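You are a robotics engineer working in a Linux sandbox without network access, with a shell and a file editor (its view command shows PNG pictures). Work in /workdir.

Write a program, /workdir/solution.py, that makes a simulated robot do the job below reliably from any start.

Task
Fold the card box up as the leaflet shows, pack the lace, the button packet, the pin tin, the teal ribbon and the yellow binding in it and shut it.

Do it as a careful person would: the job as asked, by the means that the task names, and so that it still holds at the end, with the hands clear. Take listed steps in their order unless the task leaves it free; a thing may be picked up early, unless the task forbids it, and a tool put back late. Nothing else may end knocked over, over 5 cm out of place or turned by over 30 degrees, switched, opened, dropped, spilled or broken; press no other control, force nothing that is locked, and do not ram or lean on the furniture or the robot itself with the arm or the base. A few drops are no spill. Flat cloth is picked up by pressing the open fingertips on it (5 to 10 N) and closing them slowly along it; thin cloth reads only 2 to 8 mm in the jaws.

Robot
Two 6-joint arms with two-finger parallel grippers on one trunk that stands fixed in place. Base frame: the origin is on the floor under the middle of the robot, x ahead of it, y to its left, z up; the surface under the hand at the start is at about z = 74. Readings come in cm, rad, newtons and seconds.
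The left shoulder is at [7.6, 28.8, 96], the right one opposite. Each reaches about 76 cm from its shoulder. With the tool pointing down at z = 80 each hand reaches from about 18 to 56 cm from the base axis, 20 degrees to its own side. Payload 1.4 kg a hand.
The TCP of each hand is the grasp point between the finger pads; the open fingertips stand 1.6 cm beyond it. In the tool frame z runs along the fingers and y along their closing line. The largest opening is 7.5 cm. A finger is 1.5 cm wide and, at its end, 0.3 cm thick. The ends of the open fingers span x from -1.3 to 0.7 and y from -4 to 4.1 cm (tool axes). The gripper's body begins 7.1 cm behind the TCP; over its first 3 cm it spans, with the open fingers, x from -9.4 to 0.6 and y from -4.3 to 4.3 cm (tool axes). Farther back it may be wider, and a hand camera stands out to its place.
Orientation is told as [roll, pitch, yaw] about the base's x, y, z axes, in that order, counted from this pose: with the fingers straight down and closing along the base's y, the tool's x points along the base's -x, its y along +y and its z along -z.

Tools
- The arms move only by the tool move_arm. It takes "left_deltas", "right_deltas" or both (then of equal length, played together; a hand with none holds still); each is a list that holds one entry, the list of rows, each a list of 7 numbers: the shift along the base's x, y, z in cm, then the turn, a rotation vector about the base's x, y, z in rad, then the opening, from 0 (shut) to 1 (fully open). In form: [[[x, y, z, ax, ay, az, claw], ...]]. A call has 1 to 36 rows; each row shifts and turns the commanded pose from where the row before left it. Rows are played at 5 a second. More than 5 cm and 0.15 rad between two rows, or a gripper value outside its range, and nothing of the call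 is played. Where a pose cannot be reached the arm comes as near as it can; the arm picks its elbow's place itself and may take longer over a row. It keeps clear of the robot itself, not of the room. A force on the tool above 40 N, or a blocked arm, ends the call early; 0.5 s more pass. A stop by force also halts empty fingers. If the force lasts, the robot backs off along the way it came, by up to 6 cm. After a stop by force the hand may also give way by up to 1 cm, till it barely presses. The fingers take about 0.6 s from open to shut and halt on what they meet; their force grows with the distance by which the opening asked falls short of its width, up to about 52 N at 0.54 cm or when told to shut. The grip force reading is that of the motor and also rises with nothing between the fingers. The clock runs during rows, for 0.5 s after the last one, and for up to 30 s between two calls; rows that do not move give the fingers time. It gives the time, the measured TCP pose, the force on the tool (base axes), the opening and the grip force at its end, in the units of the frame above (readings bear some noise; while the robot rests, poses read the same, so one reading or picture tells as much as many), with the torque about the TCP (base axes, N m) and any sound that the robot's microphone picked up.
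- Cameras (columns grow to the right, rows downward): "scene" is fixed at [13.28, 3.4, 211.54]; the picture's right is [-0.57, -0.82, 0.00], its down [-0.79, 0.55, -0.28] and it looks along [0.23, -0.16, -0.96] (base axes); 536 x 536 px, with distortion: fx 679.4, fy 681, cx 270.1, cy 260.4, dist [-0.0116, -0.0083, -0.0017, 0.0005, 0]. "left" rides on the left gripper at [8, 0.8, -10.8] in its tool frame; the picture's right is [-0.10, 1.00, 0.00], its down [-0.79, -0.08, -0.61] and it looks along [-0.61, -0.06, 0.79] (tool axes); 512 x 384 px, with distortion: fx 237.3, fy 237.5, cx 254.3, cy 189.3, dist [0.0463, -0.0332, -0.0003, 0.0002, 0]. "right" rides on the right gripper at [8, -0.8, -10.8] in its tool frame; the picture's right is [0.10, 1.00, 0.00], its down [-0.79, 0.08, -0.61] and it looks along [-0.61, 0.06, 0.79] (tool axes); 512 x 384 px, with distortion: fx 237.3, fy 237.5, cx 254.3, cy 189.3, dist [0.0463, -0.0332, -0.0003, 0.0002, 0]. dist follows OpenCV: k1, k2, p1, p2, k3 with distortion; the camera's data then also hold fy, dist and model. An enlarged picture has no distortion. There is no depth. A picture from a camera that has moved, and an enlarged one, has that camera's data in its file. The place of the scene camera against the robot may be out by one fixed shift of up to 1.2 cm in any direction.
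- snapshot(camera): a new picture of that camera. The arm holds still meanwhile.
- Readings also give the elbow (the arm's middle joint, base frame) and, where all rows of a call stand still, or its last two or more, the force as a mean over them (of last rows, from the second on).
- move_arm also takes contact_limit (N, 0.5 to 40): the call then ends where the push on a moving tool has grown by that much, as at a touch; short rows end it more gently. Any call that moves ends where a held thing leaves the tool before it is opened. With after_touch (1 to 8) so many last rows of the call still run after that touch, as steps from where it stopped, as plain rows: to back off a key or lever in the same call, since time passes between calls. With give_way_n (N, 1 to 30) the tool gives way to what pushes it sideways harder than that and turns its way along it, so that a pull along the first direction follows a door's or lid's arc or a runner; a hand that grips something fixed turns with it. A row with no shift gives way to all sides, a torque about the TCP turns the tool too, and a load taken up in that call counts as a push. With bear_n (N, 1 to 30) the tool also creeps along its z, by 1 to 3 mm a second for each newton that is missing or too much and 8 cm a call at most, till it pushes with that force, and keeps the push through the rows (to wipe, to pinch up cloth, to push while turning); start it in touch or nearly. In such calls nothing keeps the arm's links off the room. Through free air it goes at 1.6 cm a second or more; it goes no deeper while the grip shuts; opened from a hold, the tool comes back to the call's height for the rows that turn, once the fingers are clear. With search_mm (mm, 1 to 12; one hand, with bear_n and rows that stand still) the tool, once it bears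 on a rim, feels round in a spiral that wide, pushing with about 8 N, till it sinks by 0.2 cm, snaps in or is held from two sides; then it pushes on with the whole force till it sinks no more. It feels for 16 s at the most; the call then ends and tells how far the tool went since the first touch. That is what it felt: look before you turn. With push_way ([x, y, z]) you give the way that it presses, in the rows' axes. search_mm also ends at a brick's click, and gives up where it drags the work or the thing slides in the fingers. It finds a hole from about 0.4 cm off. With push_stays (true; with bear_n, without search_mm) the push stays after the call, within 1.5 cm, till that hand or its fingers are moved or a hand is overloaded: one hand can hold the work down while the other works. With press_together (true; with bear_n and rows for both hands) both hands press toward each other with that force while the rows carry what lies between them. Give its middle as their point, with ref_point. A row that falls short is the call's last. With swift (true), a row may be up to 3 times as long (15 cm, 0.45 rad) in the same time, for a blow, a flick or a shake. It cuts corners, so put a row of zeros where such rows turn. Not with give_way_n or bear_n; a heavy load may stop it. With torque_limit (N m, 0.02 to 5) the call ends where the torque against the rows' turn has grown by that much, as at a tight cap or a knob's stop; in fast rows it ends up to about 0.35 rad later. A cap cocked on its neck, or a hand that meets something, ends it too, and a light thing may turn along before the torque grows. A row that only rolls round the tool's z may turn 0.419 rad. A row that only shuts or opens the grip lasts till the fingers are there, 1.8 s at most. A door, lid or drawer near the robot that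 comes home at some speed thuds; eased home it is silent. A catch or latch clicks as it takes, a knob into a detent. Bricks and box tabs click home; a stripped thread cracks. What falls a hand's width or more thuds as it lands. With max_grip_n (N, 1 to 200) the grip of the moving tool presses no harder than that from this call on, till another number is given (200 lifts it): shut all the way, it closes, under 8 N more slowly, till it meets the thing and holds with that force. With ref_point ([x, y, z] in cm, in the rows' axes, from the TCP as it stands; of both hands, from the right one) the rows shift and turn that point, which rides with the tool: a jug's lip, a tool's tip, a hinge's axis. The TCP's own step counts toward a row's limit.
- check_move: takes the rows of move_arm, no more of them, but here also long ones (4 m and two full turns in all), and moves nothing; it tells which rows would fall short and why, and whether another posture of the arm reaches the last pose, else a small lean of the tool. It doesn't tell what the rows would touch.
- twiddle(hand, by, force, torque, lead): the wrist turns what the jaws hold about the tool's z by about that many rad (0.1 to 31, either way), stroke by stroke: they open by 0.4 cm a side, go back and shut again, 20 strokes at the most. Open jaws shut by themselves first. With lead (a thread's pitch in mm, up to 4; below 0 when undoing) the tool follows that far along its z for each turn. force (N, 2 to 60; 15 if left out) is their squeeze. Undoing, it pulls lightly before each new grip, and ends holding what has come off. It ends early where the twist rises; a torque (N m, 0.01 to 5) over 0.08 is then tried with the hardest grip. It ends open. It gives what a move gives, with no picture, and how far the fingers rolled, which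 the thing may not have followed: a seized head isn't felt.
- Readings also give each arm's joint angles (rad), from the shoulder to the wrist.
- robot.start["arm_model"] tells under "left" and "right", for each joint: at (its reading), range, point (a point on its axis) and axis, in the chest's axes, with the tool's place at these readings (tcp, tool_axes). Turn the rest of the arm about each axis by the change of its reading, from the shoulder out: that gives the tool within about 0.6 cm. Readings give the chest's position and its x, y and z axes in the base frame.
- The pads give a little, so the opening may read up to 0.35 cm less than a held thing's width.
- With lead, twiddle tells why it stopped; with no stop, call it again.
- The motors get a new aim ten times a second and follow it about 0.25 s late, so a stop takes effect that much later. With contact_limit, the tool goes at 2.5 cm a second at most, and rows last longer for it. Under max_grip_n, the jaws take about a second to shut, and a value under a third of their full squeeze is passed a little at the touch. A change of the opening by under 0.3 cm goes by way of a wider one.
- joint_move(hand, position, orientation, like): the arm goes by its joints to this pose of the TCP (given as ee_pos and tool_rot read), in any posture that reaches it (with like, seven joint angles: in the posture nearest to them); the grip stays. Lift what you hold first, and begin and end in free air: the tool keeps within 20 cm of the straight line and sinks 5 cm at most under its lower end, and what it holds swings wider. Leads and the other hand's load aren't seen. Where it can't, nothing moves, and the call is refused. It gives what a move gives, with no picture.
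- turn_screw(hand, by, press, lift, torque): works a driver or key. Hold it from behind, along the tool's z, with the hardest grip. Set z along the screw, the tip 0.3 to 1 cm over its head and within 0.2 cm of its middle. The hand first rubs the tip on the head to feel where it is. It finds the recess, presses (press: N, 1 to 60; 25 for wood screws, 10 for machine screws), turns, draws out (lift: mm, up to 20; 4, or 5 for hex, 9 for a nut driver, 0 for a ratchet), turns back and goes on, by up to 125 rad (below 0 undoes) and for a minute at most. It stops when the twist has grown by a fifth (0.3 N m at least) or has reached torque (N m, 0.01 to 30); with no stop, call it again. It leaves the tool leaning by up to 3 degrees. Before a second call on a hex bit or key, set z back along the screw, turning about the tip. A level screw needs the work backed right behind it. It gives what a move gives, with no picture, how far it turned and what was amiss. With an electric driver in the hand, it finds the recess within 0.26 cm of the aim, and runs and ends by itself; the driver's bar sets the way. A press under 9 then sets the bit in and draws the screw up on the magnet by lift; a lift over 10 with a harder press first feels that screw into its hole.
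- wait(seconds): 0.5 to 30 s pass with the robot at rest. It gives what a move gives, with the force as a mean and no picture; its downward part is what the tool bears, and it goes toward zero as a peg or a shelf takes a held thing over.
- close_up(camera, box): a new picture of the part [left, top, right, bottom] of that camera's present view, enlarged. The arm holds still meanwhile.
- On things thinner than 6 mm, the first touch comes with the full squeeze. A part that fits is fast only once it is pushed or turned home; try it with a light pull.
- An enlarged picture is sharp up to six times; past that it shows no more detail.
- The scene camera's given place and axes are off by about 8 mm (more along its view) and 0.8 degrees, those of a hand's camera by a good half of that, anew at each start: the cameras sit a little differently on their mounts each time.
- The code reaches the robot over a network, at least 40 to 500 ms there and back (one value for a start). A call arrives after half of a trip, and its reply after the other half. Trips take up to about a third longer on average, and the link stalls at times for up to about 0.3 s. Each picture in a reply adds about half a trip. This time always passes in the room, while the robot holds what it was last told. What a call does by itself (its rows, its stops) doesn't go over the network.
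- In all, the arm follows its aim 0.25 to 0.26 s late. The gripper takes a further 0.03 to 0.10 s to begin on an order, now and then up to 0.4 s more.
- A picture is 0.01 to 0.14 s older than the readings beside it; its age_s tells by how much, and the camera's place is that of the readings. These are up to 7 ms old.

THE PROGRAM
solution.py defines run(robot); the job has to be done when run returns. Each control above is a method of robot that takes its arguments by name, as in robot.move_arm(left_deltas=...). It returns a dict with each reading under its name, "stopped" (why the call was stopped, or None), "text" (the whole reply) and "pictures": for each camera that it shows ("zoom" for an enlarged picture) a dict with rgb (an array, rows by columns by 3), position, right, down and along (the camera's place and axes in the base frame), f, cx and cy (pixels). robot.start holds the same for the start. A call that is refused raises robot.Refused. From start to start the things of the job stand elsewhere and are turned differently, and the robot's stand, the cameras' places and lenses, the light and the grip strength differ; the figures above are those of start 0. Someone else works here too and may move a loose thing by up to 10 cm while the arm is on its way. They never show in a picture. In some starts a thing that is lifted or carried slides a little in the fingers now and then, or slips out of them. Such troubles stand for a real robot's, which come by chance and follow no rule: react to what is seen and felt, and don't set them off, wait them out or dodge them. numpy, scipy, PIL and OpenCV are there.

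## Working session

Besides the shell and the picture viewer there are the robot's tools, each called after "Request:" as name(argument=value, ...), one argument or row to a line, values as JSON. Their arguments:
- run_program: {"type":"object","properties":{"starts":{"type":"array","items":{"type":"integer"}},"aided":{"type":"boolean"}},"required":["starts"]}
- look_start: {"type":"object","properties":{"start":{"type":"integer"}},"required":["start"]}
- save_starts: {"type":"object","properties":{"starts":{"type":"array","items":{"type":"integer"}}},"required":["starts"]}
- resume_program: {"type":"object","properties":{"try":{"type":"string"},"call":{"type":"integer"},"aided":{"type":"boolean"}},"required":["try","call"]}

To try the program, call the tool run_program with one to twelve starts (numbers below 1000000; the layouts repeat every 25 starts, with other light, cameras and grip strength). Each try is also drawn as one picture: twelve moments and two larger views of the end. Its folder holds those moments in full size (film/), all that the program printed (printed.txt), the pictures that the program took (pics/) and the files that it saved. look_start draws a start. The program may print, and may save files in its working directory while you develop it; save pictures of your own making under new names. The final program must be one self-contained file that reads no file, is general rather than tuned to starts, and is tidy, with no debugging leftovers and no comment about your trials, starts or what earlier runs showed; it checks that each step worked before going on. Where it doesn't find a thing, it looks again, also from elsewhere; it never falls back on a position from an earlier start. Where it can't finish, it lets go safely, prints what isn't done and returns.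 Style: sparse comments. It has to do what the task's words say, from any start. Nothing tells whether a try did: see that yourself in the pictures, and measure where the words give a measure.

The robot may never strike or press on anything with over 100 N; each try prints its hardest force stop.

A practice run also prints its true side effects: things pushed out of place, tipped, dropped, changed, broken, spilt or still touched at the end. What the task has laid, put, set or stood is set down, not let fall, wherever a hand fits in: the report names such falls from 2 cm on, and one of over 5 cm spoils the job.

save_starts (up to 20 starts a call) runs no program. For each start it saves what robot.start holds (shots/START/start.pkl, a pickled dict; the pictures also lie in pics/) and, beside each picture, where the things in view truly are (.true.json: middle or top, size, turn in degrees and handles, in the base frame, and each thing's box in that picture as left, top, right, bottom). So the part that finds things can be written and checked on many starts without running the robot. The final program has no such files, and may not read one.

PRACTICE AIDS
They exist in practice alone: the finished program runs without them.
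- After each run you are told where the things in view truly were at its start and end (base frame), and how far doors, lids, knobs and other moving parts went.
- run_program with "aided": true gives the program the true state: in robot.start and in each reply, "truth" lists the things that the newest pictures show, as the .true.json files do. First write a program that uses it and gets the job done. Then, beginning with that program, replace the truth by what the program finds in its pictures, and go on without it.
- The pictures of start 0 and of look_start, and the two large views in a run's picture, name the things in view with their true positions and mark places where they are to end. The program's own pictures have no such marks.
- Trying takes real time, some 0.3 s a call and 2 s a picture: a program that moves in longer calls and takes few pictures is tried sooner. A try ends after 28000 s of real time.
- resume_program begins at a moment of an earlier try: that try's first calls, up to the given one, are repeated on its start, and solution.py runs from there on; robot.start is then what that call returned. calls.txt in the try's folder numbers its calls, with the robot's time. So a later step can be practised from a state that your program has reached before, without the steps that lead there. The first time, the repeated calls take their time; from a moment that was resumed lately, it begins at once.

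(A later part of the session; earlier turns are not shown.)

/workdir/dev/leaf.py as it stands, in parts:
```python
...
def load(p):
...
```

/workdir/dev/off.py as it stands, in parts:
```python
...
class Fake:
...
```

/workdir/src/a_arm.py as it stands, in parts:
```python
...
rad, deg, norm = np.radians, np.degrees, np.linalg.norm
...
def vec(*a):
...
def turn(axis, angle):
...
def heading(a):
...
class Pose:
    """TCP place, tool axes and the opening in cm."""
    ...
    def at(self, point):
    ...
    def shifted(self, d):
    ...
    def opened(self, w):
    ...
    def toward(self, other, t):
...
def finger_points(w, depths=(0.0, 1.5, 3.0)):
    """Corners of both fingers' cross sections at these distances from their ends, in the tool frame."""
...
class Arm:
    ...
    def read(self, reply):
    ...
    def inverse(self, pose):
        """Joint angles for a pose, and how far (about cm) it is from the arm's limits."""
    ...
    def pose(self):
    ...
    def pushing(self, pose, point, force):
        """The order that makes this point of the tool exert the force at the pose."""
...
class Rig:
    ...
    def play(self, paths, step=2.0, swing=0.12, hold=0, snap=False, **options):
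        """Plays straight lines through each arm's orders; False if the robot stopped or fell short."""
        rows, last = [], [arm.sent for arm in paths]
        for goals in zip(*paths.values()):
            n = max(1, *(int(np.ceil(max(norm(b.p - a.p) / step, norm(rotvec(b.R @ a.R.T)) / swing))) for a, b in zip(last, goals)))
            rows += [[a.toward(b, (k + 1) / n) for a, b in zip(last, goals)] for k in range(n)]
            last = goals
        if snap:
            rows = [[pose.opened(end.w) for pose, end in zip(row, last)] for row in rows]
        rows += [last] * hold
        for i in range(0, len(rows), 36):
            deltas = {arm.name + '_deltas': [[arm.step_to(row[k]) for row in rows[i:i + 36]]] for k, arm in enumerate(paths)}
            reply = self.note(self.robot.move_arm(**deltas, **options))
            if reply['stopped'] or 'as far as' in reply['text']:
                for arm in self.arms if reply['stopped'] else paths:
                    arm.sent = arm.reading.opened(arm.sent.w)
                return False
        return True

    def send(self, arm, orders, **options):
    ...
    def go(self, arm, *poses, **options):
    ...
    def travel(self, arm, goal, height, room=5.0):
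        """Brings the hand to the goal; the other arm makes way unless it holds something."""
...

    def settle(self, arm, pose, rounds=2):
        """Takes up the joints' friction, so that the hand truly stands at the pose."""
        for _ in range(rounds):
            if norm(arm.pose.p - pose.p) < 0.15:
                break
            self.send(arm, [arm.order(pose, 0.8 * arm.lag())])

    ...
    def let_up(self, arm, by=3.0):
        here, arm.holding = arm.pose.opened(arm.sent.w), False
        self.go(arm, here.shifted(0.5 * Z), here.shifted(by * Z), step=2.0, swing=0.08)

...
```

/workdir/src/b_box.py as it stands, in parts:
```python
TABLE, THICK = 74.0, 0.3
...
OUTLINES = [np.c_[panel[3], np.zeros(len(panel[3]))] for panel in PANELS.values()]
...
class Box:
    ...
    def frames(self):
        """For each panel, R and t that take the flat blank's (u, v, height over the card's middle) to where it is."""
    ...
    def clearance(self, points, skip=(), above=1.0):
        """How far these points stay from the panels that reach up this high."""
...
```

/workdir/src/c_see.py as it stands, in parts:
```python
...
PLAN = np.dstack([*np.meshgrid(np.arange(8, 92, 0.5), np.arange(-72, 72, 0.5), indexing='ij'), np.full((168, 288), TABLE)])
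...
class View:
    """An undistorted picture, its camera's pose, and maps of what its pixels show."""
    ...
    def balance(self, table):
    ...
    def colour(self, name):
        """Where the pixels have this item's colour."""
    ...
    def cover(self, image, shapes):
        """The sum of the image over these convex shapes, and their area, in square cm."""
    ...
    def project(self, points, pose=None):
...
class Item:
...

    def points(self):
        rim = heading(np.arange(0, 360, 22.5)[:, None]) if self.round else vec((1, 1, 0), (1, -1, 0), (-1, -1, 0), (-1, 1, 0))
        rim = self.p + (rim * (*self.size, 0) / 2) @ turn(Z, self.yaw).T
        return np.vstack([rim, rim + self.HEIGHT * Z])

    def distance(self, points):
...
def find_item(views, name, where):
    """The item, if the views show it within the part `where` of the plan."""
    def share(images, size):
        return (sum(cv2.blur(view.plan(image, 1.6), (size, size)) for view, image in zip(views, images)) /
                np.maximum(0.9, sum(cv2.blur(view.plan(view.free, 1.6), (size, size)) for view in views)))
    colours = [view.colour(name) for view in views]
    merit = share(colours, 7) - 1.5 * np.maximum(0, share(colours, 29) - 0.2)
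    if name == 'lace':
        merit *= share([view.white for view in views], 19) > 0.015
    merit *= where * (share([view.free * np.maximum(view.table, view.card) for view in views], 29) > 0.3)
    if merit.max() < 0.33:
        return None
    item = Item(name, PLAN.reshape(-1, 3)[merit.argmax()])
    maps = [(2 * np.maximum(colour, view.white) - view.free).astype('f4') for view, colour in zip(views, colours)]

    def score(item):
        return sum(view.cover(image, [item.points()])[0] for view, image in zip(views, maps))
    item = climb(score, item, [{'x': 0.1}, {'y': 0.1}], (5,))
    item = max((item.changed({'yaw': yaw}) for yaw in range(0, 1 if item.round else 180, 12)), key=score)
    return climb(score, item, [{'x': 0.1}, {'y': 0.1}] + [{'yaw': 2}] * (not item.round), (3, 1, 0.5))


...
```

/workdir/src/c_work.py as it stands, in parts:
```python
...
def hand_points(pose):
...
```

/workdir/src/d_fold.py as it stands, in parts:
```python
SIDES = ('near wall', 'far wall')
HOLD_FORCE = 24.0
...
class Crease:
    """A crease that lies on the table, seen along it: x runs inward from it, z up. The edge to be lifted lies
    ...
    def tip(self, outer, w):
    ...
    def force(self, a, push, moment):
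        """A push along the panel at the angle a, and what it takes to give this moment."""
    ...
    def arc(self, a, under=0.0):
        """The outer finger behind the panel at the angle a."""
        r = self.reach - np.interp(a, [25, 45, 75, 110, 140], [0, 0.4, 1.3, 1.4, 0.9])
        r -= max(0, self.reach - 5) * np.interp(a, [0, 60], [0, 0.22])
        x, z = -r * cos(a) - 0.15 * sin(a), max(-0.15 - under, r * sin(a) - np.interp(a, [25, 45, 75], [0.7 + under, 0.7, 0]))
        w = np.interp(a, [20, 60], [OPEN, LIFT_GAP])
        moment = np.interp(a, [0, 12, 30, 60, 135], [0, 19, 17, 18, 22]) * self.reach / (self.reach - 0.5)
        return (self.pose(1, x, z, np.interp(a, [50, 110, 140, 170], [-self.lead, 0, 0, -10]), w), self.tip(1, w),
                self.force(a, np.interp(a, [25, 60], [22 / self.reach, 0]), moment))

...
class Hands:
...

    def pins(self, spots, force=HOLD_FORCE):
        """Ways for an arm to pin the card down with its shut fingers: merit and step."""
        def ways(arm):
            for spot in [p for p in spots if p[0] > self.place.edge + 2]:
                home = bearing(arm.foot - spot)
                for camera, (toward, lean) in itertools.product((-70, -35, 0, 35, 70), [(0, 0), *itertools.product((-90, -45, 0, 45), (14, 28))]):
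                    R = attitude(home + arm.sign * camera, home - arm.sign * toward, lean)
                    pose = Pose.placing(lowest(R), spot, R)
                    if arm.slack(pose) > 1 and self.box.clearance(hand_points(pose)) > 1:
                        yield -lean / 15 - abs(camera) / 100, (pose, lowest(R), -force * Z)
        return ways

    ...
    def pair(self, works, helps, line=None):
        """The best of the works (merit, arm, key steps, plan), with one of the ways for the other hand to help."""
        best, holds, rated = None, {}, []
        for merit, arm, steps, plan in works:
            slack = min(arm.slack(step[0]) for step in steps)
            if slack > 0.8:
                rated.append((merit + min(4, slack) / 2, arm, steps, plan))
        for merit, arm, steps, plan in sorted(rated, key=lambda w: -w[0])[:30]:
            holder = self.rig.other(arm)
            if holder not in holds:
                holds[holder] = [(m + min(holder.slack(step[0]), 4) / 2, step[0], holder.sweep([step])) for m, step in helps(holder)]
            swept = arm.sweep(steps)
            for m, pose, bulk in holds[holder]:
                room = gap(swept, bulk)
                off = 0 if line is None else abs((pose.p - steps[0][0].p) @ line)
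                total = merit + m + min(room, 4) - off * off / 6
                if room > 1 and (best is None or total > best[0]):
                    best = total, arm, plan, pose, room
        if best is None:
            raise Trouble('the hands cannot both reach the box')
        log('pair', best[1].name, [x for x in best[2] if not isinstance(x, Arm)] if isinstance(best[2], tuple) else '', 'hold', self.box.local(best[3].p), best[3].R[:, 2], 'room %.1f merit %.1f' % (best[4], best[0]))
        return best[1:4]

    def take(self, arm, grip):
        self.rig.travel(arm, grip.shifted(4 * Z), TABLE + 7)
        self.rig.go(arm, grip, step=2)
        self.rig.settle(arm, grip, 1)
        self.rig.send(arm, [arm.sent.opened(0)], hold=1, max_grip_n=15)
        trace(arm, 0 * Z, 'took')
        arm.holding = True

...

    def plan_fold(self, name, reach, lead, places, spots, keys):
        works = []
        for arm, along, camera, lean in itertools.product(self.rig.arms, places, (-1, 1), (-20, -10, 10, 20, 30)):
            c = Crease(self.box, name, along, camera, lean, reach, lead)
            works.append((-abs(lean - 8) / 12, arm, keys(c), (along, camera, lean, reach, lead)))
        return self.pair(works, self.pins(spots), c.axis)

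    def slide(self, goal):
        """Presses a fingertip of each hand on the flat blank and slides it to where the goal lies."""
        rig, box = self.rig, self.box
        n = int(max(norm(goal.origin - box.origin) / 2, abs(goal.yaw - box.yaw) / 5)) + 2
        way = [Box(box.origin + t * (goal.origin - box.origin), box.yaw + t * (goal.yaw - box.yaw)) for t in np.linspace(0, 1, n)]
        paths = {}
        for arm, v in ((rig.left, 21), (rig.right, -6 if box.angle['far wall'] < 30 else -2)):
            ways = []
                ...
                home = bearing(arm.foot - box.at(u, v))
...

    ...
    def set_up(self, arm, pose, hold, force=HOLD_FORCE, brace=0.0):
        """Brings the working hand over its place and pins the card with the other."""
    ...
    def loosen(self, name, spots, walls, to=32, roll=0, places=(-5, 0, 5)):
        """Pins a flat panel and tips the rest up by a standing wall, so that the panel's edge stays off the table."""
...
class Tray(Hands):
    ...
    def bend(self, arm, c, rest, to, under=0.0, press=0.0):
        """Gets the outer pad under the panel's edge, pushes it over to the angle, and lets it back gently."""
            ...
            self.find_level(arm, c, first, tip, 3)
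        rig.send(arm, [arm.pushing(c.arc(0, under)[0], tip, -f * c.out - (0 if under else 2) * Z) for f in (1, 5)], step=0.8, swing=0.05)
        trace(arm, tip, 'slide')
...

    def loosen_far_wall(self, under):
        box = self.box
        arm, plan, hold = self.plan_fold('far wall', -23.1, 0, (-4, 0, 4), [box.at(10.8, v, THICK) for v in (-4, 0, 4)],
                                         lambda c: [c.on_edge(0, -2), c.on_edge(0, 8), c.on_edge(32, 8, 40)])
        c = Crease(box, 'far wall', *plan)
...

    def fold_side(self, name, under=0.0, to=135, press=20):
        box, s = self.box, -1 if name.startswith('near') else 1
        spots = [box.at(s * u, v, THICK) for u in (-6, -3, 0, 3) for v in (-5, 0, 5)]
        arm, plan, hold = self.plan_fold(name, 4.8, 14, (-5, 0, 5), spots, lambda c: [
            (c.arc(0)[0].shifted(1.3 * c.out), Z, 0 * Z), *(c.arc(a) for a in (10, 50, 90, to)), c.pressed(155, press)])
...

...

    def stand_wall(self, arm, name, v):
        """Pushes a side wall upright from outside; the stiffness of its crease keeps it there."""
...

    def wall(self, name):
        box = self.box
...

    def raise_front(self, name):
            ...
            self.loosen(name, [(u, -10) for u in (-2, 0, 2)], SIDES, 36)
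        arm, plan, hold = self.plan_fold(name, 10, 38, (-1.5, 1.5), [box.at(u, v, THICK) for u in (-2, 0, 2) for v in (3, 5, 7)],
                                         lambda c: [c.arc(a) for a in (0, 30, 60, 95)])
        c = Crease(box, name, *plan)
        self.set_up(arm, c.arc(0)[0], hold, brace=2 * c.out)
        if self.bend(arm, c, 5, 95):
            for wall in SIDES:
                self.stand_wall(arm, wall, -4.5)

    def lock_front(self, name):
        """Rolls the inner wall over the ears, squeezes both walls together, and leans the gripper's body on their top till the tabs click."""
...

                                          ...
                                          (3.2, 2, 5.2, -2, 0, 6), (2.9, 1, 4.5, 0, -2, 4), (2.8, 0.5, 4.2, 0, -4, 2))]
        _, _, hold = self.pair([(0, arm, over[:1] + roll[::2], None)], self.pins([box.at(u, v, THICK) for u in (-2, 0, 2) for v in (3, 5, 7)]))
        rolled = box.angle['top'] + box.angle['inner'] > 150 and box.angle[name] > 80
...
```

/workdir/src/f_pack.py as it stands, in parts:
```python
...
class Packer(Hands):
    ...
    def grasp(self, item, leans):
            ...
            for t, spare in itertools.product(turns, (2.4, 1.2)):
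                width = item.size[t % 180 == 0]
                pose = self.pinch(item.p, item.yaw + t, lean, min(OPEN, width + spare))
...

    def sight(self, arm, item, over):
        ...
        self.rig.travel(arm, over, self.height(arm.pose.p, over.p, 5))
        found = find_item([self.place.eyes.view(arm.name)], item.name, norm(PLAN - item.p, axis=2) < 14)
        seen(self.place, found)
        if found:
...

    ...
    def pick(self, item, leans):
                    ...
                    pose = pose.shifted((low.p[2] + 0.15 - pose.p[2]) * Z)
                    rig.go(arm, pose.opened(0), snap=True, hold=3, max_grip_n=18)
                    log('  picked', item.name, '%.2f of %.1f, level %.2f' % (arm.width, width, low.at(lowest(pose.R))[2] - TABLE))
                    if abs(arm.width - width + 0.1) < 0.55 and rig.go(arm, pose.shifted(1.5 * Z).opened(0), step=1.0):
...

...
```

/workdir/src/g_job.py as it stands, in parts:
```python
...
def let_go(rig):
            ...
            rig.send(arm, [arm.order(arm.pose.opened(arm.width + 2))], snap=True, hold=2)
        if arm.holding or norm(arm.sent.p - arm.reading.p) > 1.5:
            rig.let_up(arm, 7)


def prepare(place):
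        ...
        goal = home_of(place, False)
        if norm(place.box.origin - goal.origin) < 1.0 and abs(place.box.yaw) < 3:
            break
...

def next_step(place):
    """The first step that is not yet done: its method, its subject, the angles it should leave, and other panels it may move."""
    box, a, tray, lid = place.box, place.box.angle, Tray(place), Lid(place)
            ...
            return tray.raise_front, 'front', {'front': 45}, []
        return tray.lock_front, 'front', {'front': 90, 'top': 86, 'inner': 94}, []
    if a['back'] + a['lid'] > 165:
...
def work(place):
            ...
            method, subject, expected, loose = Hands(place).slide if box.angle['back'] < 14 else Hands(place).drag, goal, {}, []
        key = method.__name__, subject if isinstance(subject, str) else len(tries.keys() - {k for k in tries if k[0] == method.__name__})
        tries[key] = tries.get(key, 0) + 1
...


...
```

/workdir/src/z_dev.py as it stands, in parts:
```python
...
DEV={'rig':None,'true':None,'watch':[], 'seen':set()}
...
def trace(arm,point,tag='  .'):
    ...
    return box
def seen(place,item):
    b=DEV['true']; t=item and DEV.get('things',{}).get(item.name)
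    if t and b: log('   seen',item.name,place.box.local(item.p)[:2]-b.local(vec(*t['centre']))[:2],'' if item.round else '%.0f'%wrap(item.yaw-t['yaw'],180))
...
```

View /tmp/a.png

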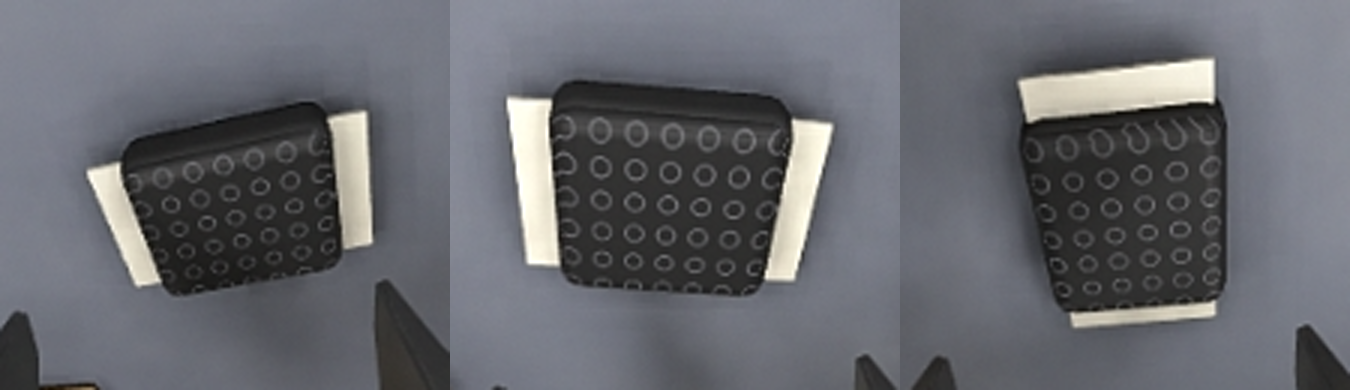

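```bash
cd /workdir && python3 - <<'E'
import re
def sub(f,a,b,n=1):
    s=open(f).read(); assert s.count(a)>=1,(f,a); assert n==0 or s.count(a)==n,(f,a,s.count(a)); open(f,'w').write(s.replace(a,b))
A,C,W,D,L,P,G,Z=['src/'+n for n in 'a_arm.py c_see.py c_work.py d_fold.py e_lid.py f_pack.py g_job.py z_dev.py'.split()]
sub(A,"""            rows += [[a.toward(b, (k + 1) / n) for a, b in zip(last, goals)] for k in range(n)]
            last = goals
        if snap:
            rows = [[pose.opened(end.w) for pose, end in zip(row, last)] for row in rows]
""","""            rows += [[a.opened(b.w if snap else a.w).toward(b, (k + 1) / n) for a, b in zip(last, goals)] for k in range(n)]
            last = goals
""")
sub(A,"""    def settle(self""","""    def squeeze(self, arm, force):
        self.send(arm, [arm.sent.opened(0)], max_grip_n=force)
        self.send(arm, [arm.sent], hold=1)

    def settle(self""")
sub(A,"""        self.go(arm, here.shifted(0.5 * Z), here.shifted(by * Z), step=2.0, swing=0.08)""","""        return self.go(arm, here.shifted(0.5 * Z), here.shifted(by * Z), step=2.0, swing=0.08)""")
# items
sub(C,"""    def points(self):
        rim = heading(np.arange(0, 360, 22.5)[:, None]) if self.round else vec((1, 1, 0), (1, -1, 0), (-1, -1, 0), (-1, 1, 0))
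        rim = self.p + (rim * (*self.size, 0) / 2) @ turn(Z, self.yaw).T
        return np.vstack([rim, rim + self.HEIGHT * Z])
""","""    def points(self, size=None, heights=(0, HEIGHT)):
        rim = heading(np.arange(0, 360, 22.5)[:, None]) if self.round else vec((1, 1, 0), (1, -1, 0), (-1, -1, 0), (-1, 1, 0))
        rim = self.p + (rim * (*(size or self.size), 0) / 2) @ turn(Z, self.yaw).T
        return np.vstack([rim + z * Z for z in heights])

    def match(self, view, colour):
        \"\"\"How well the item explains the picture; the lace is wound round the middle of a white card.\"\"\"
        if self.name != 'lace':
            return view.cover(2 * np.maximum(colour, view.white) - view.free, [self.points()])[0]
        wound, card, white = self.points((5.3, 4.9), (0.1, 1.7)), self.points((7.4, 4.6), [0.9]), 4 * view.white - 1.5 * view.free
        return view.cover(2 * colour - view.free - white, [wound])[0] + view.cover(white, [wound, card])[0]
""")
sub(C,"""    maps = [(2 * np.maximum(colour, view.white) - view.free).astype('f4') for view, colour in zip(views, colours)]

    def score(item):
        return sum(view.cover(image, [item.points()])[0] for view, image in zip(views, maps))
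""","""
    def score(item):
        return sum(map(item.match, views, colours))
""")
sub(P,"width = item.size[t % 180 == 0]","width = item.size[int(t % 180 == 0)]")
sub(P,"""                    rig.go(arm, pose.opened(0), snap=True, hold=3, max_grip_n=18)
""","""                    rig.go(arm, pose)
                    rig.squeeze(arm, 18)
""")
# pins with leverage
sub(D,"""    def pins(self, spots, force=HOLD_FORCE):
        \"\"\"Ways for an arm to pin the card down with its shut fingers: merit and step.\"\"\"""","""    def pins(self, spots, force=HOLD_FORCE, worth=lambda spot: 0):
        \"\"\"Ways for an arm to pin the card down with its shut fingers: merit and step.\"\"\"""")
sub(D,"yield -lean / 15 - abs(camera) / 100, (pose","yield worth(spot) - lean / 15 - abs(camera) / 100, (pose")
sub(D,"def plan_fold(self, name, reach, lead, places, spots, keys):","def plan_fold(self, name, reach, lead, places, pins, keys):")
sub(D,"return self.pair(works, self.pins(spots), c.axis)","return self.pair(works, pins, c.axis)")
sub(D,"""(-4, 0, 4), [box.at(10.8, v, THICK) for v in (-4, 0, 4)],""","""(-4, 0, 4), self.pins([box.at(10.8, v, THICK) for v in (-4, 0, 4)]),""")
sub(D,"""        spots = [box.at(s * u, v, THICK) for u in (-6, -3, 0, 3) for v in (-5, 0, 5)]
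        arm, plan, hold = self.plan_fold(name, 4.8, 14, (-5, 0, 5), spots, lambda c: [""","""        pivot = max(self.place.edge, box.at(-12, 0)[0]) if s > 0 else box.at(9.15, 0)[0]
        pins = self.pins([box.at(s * u, v, THICK) for u in (-6, -4, -2, 0, 3) for v in (-5, 0, 5)], worth=lambda spot: min(6, abs(spot[0] - pivot)))
        arm, plan, hold = self.plan_fold(name, 4.8, 14, (-5, 0, 5), pins, lambda c: [""")
sub(D,"""(-1.5, 1.5), [box.at(u, v, THICK) for u in (-2, 0, 2) for v in (3, 5, 7)],
                                         lambda c: [c.arc(a) for a in (0, 30, 60, 95)])""","""(-1.5, 1.5), self.back_pins(), lambda c: [c.arc(a) for a in (0, 30, 60, 95)])""")
sub(D,"None)], self.pins([box.at(u, v, THICK) for u in (-2, 0, 2) for v in (3, 5, 7)]))","None)], self.back_pins())")
sub(D,"""        if self.bend(arm, c, 5, 95):
            for wall in SIDES:
                self.stand_wall(arm, wall, -4.5)
""","""        self.bend(arm, c, 5, 95)
""")
sub(D,"""        rig, box = self.rig, self.box
        if box.angle[name] < 15:
            self.loosen(name, [(u, -10)""","""        box = self.box
        if box.angle[name] < 15:
            self.loosen(name, [(u, -10)""")
sub(D,"""        for wall in SIDES:
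            if box.angle[wall] < 81:
                self.stand_wall(arm, wall, -4.5)
""","")
s=open(D).read(); i=s.index("    def stand_wall("); j=s.index("    def wall(self")
s=s[:i]+'''    def back_pins(self, force=HOLD_FORCE):
        return self.pins([self.box.at(u, v, THICK) for u in (-4, -2, 0, 2, 4) for v in (3, 5, 7)], force)

    def stand_wall(self, name):
        """Pushes a side wall upright from outside; the friction in its crease keeps it there."""
        works = []
        for arm, v, camera, lean in itertools.product(self.rig.arms, (-4.5, -2), (-1, 1), (-24, -12, 0, 12, 24)):
            c = Crease(self.box, name, 0, camera, lean, 4.8)
            c.point = c.point + self.box.R @ (0, v, 0)
            poses = [c.pose(1, x, z, -5, 3.5) for x, z in ((-2.8, 3.4), (0.1, 3.4), (-0.9, 3.4), (-1.3, 7))]
            if self.box.clearance(hand_points(poses[0]), [name]) > 0.5:
                works.append((-abs(lean) / 30 - v / 5, arm, [(pose, Z, 0 * Z) for pose in poses], (c, poses)))
        arm, (c, poses), hold = self.pair(works, self.back_pins(15))
        self.set_up(arm, poses[0], hold, 15)
        self.rig.travel(arm, poses[0], TABLE + 6.5)
        self.rig.send(arm, [arm.pushing(poses[1], c.tip(1, 3.5), -3 * c.out)], step=1.0)
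        trace(arm, c.tip(1, 3.5), 'stand')
        self.rig.go(arm, *poses[2:], step=2.0)

'''+s[j:]
open(D,'w').write(s)
sub(D,"if isinstance(best[2], tuple) else ''","if isinstance(best[2], tuple) and len(best[2]) > 2 else ''")
sub(D,"self.force(a, np.interp(a, [25, 60], [22 / self.reach, 0]), moment))","self.force(a, np.interp(a, [17, 30, 60], [22 + 14 * under, 22, 0]) / self.reach, moment))")
sub(D,"for f in (1, 5)], step=0.8","for f in (1, 5 + 2.5 * under)], step=0.8")
sub(D,"""        n = int(max(norm(goal.origin - box.origin) / 2, abs(goal.yaw - box.yaw) / 5)) + 2
        way = [Box(box.origin + t * (goal.origin - box.origin), box.yaw + t * (goal.yaw - box.yaw)) for t in np.linspace(0, 1, n)]
""","""        shift, swing = goal.origin - box.origin, goal.yaw - box.yaw
        shift, swing = shift * min(1.3, 1 + 2.5 / norm(shift)), swing + np.clip(0.6 * swing, -7, 7)  # the fingers slip a little
        way = [Box(box.origin + t * shift, box.yaw + t * swing) for t in np.linspace(0, 1, int(max(norm(shift) / 2, abs(swing) / 5)) + 2)]
""")
sub(D,"""        self.rig.send(arm, [arm.sent.opened(0)], hold=1, max_grip_n=15)
""","""        self.rig.squeeze(arm, 15)
""")
sub(G,"""        if arm.holding or norm(arm.sent.p - arm.reading.p) > 1.5:
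            rig.let_up(arm, 7)
""","""    for arm in 2 * sorted(rig.arms, key=lambda arm: arm.holding):
        low = TABLE + 7 - arm.pose.at(finger_points(arm.width))[:, 2].min()
        if arm.holding or low > 1 or norm(arm.sent.p - arm.reading.p) > 1.5:
            rig.let_up(arm, max(2, low))
""")
sub(G,"def next_step(place):","def next_step(place, tries):")
sub(G,"next_step(place):\n        method","next_step(place, tries):\n        method")
sub(G,"""        return tray.lock_front,""","""        for wall in SIDES:
            if a[wall] < (86, 80, 74, 0)[tries.get(('stand_wall', wall), 0)] and a['top'] < 45:
                return tray.stand_wall, wall, {wall: 85}, []
        return tray.lock_front,""")
sub(G,"norm(place.box.origin - goal.origin) < 1.0 and abs(place.box.yaw) < 3:","norm(place.box.origin - goal.origin) < 1.2 and abs(place.box.yaw) < 3.5:")
sub(G,"""subject if isinstance(subject, str) else len(tries.keys() - {k for k in tries if k[0] == method.__name__})""","""subject if isinstance(subject, str) else sum(n for (_, name), n in tries.items() if isinstance(name, str))""")
sub(Z,"""def seen(place,item):
""","""def seen(place,item,view=None,guess=None):
    if view is not None:
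        k=DEV['sights']=DEV.get('sights',0)+1
        pickle.dump({'views':[dict(source=v.source,pose=vars(v.pose),free=np.packbits(v.free>0),sum=v.checksum,colour=place.eyes.colour[v.source[0]]) for v in [view]],
                     'guess':vars(guess),'item':item and vars(item),'box':vars(place.box),'true':DEV['true'] and copy.deepcopy(vars(DEV['true'])),'things':copy.deepcopy(DEV.get('things'))},open('sight%d.pkl'%k,'wb'))
""")
sub(P,"""        found = find_item([self.place.eyes.view(arm.name)], item.name, norm(PLAN - item.p, axis=2) < 14)
        seen(self.place, found)""","""        view = self.place.eyes.view(arm.name)
        found = find_item([view], item.name, norm(PLAN - item.p, axis=2) < 14)
        seen(self.place, found, view, item)""")
E
cat >> dev/off.py <<'E'
import json,os
_sums={}
def load_views(d,rec):
    if d not in _sums:
        _sums[d]={}
        for p in glob.glob(d+'/pics/*.png'):
            rgb=cv2.imread(p)[...,::-1]; _sums[d][int(rgb[::7,::7].sum())]=p
    out=[]
    class R: arms=[]
    for v in rec['views']:
        p=_sums[d][v['sum']]; rgb=cv2.imread(p)[...,::-1].copy()
        view=View(dict(v['source'][1],rgb=rgb),Pose(**v['pose']),R)
        view.free=np.unpackbits(v['free'])[:view.free.size].reshape(view.free.shape).astype('f4')
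        view.balance(v['colour']); view.source=v['source']; view.path=p; out.append(view)
    return out
def mkbox(v):
    b=Box([0,0,74],0); vars(b).update(copy.deepcopy(v)); return b
def draw(view,box,colour=(255,255,0),img=None):
    img=np.clip(view.rgb*(0.6+0.4*view.free[...,None]),0,255).astype('u1')[...,::-1].copy() if img is None else img
    for o,(R,t) in zip(OUTLINES,box.frames().values()):
        cv2.polylines(img,[np.round(view.project(o@R.T+t)*16).astype('i4')],True,colour,1,cv2.LINE_AA,4)
    return img
E
cat > /tmp/t3.py <<'E'
import sys; sys.path.insert(0,'dev')
from off import *
d='runs/081_start19'
rec=pickle.load(open(d+'/look1.pkl','rb')); col=rec['views'][1]['colour']
rig=Rig(Fake(19))
for n in '032 035 037 058 061 064'.split():
    j=json.load(open(d+'/pics/%s_left.json'%n)); j['rgb']=cv2.imread(d+'/pics/%s_left.png'%n)[...,::-1].copy()
    R=Rotation.from_matrix(np.c_[j['right'],j['down'],j['along']]).as_matrix(); M=Rotation.from_matrix(np.c_[[-.1,1,0],[-.79,-.08,-.61],[-.61,-.06,.79]]).as_matrix()
    T=R@M.T; p=vec(*j['position'])-T@(8,.8,-10.8)
    rig.left.q=rig.left.inverse(Pose(p,T))[0]; rig.left.width=7.5
    v=View(j,Pose(vec(*j['position']),R),rig); v.balance(col)
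    t=time.time(); it=find_item([v],'lace',norm(PLAN-(52,23,74),axis=2)<14); print(n,it and (it.p,it.yaw%180),time.time()-t)
E
python3 /tmp/t3.py; dev/mk.sh dev/cfg.py
```

```text
032 (array([52.5, 23.5, 74. ]), 65.0) 0.03928017616271973
035 (array([52.65, 23.05, 74.  ]), 65.0) 0.03693556785583496
037 (array([53.35, 23.15, 74.  ]), 62.0) 0.0366361141204834
058 (array([52.4, 23.5, 74. ]), 65.0) 0.03621482849121094
061 (array([52.6, 23.1, 74. ]), 65.0) 0.035544395446777344
064 (array([53.05, 23.3 , 74.  ]), 64.0) 0.07074141502380371
```

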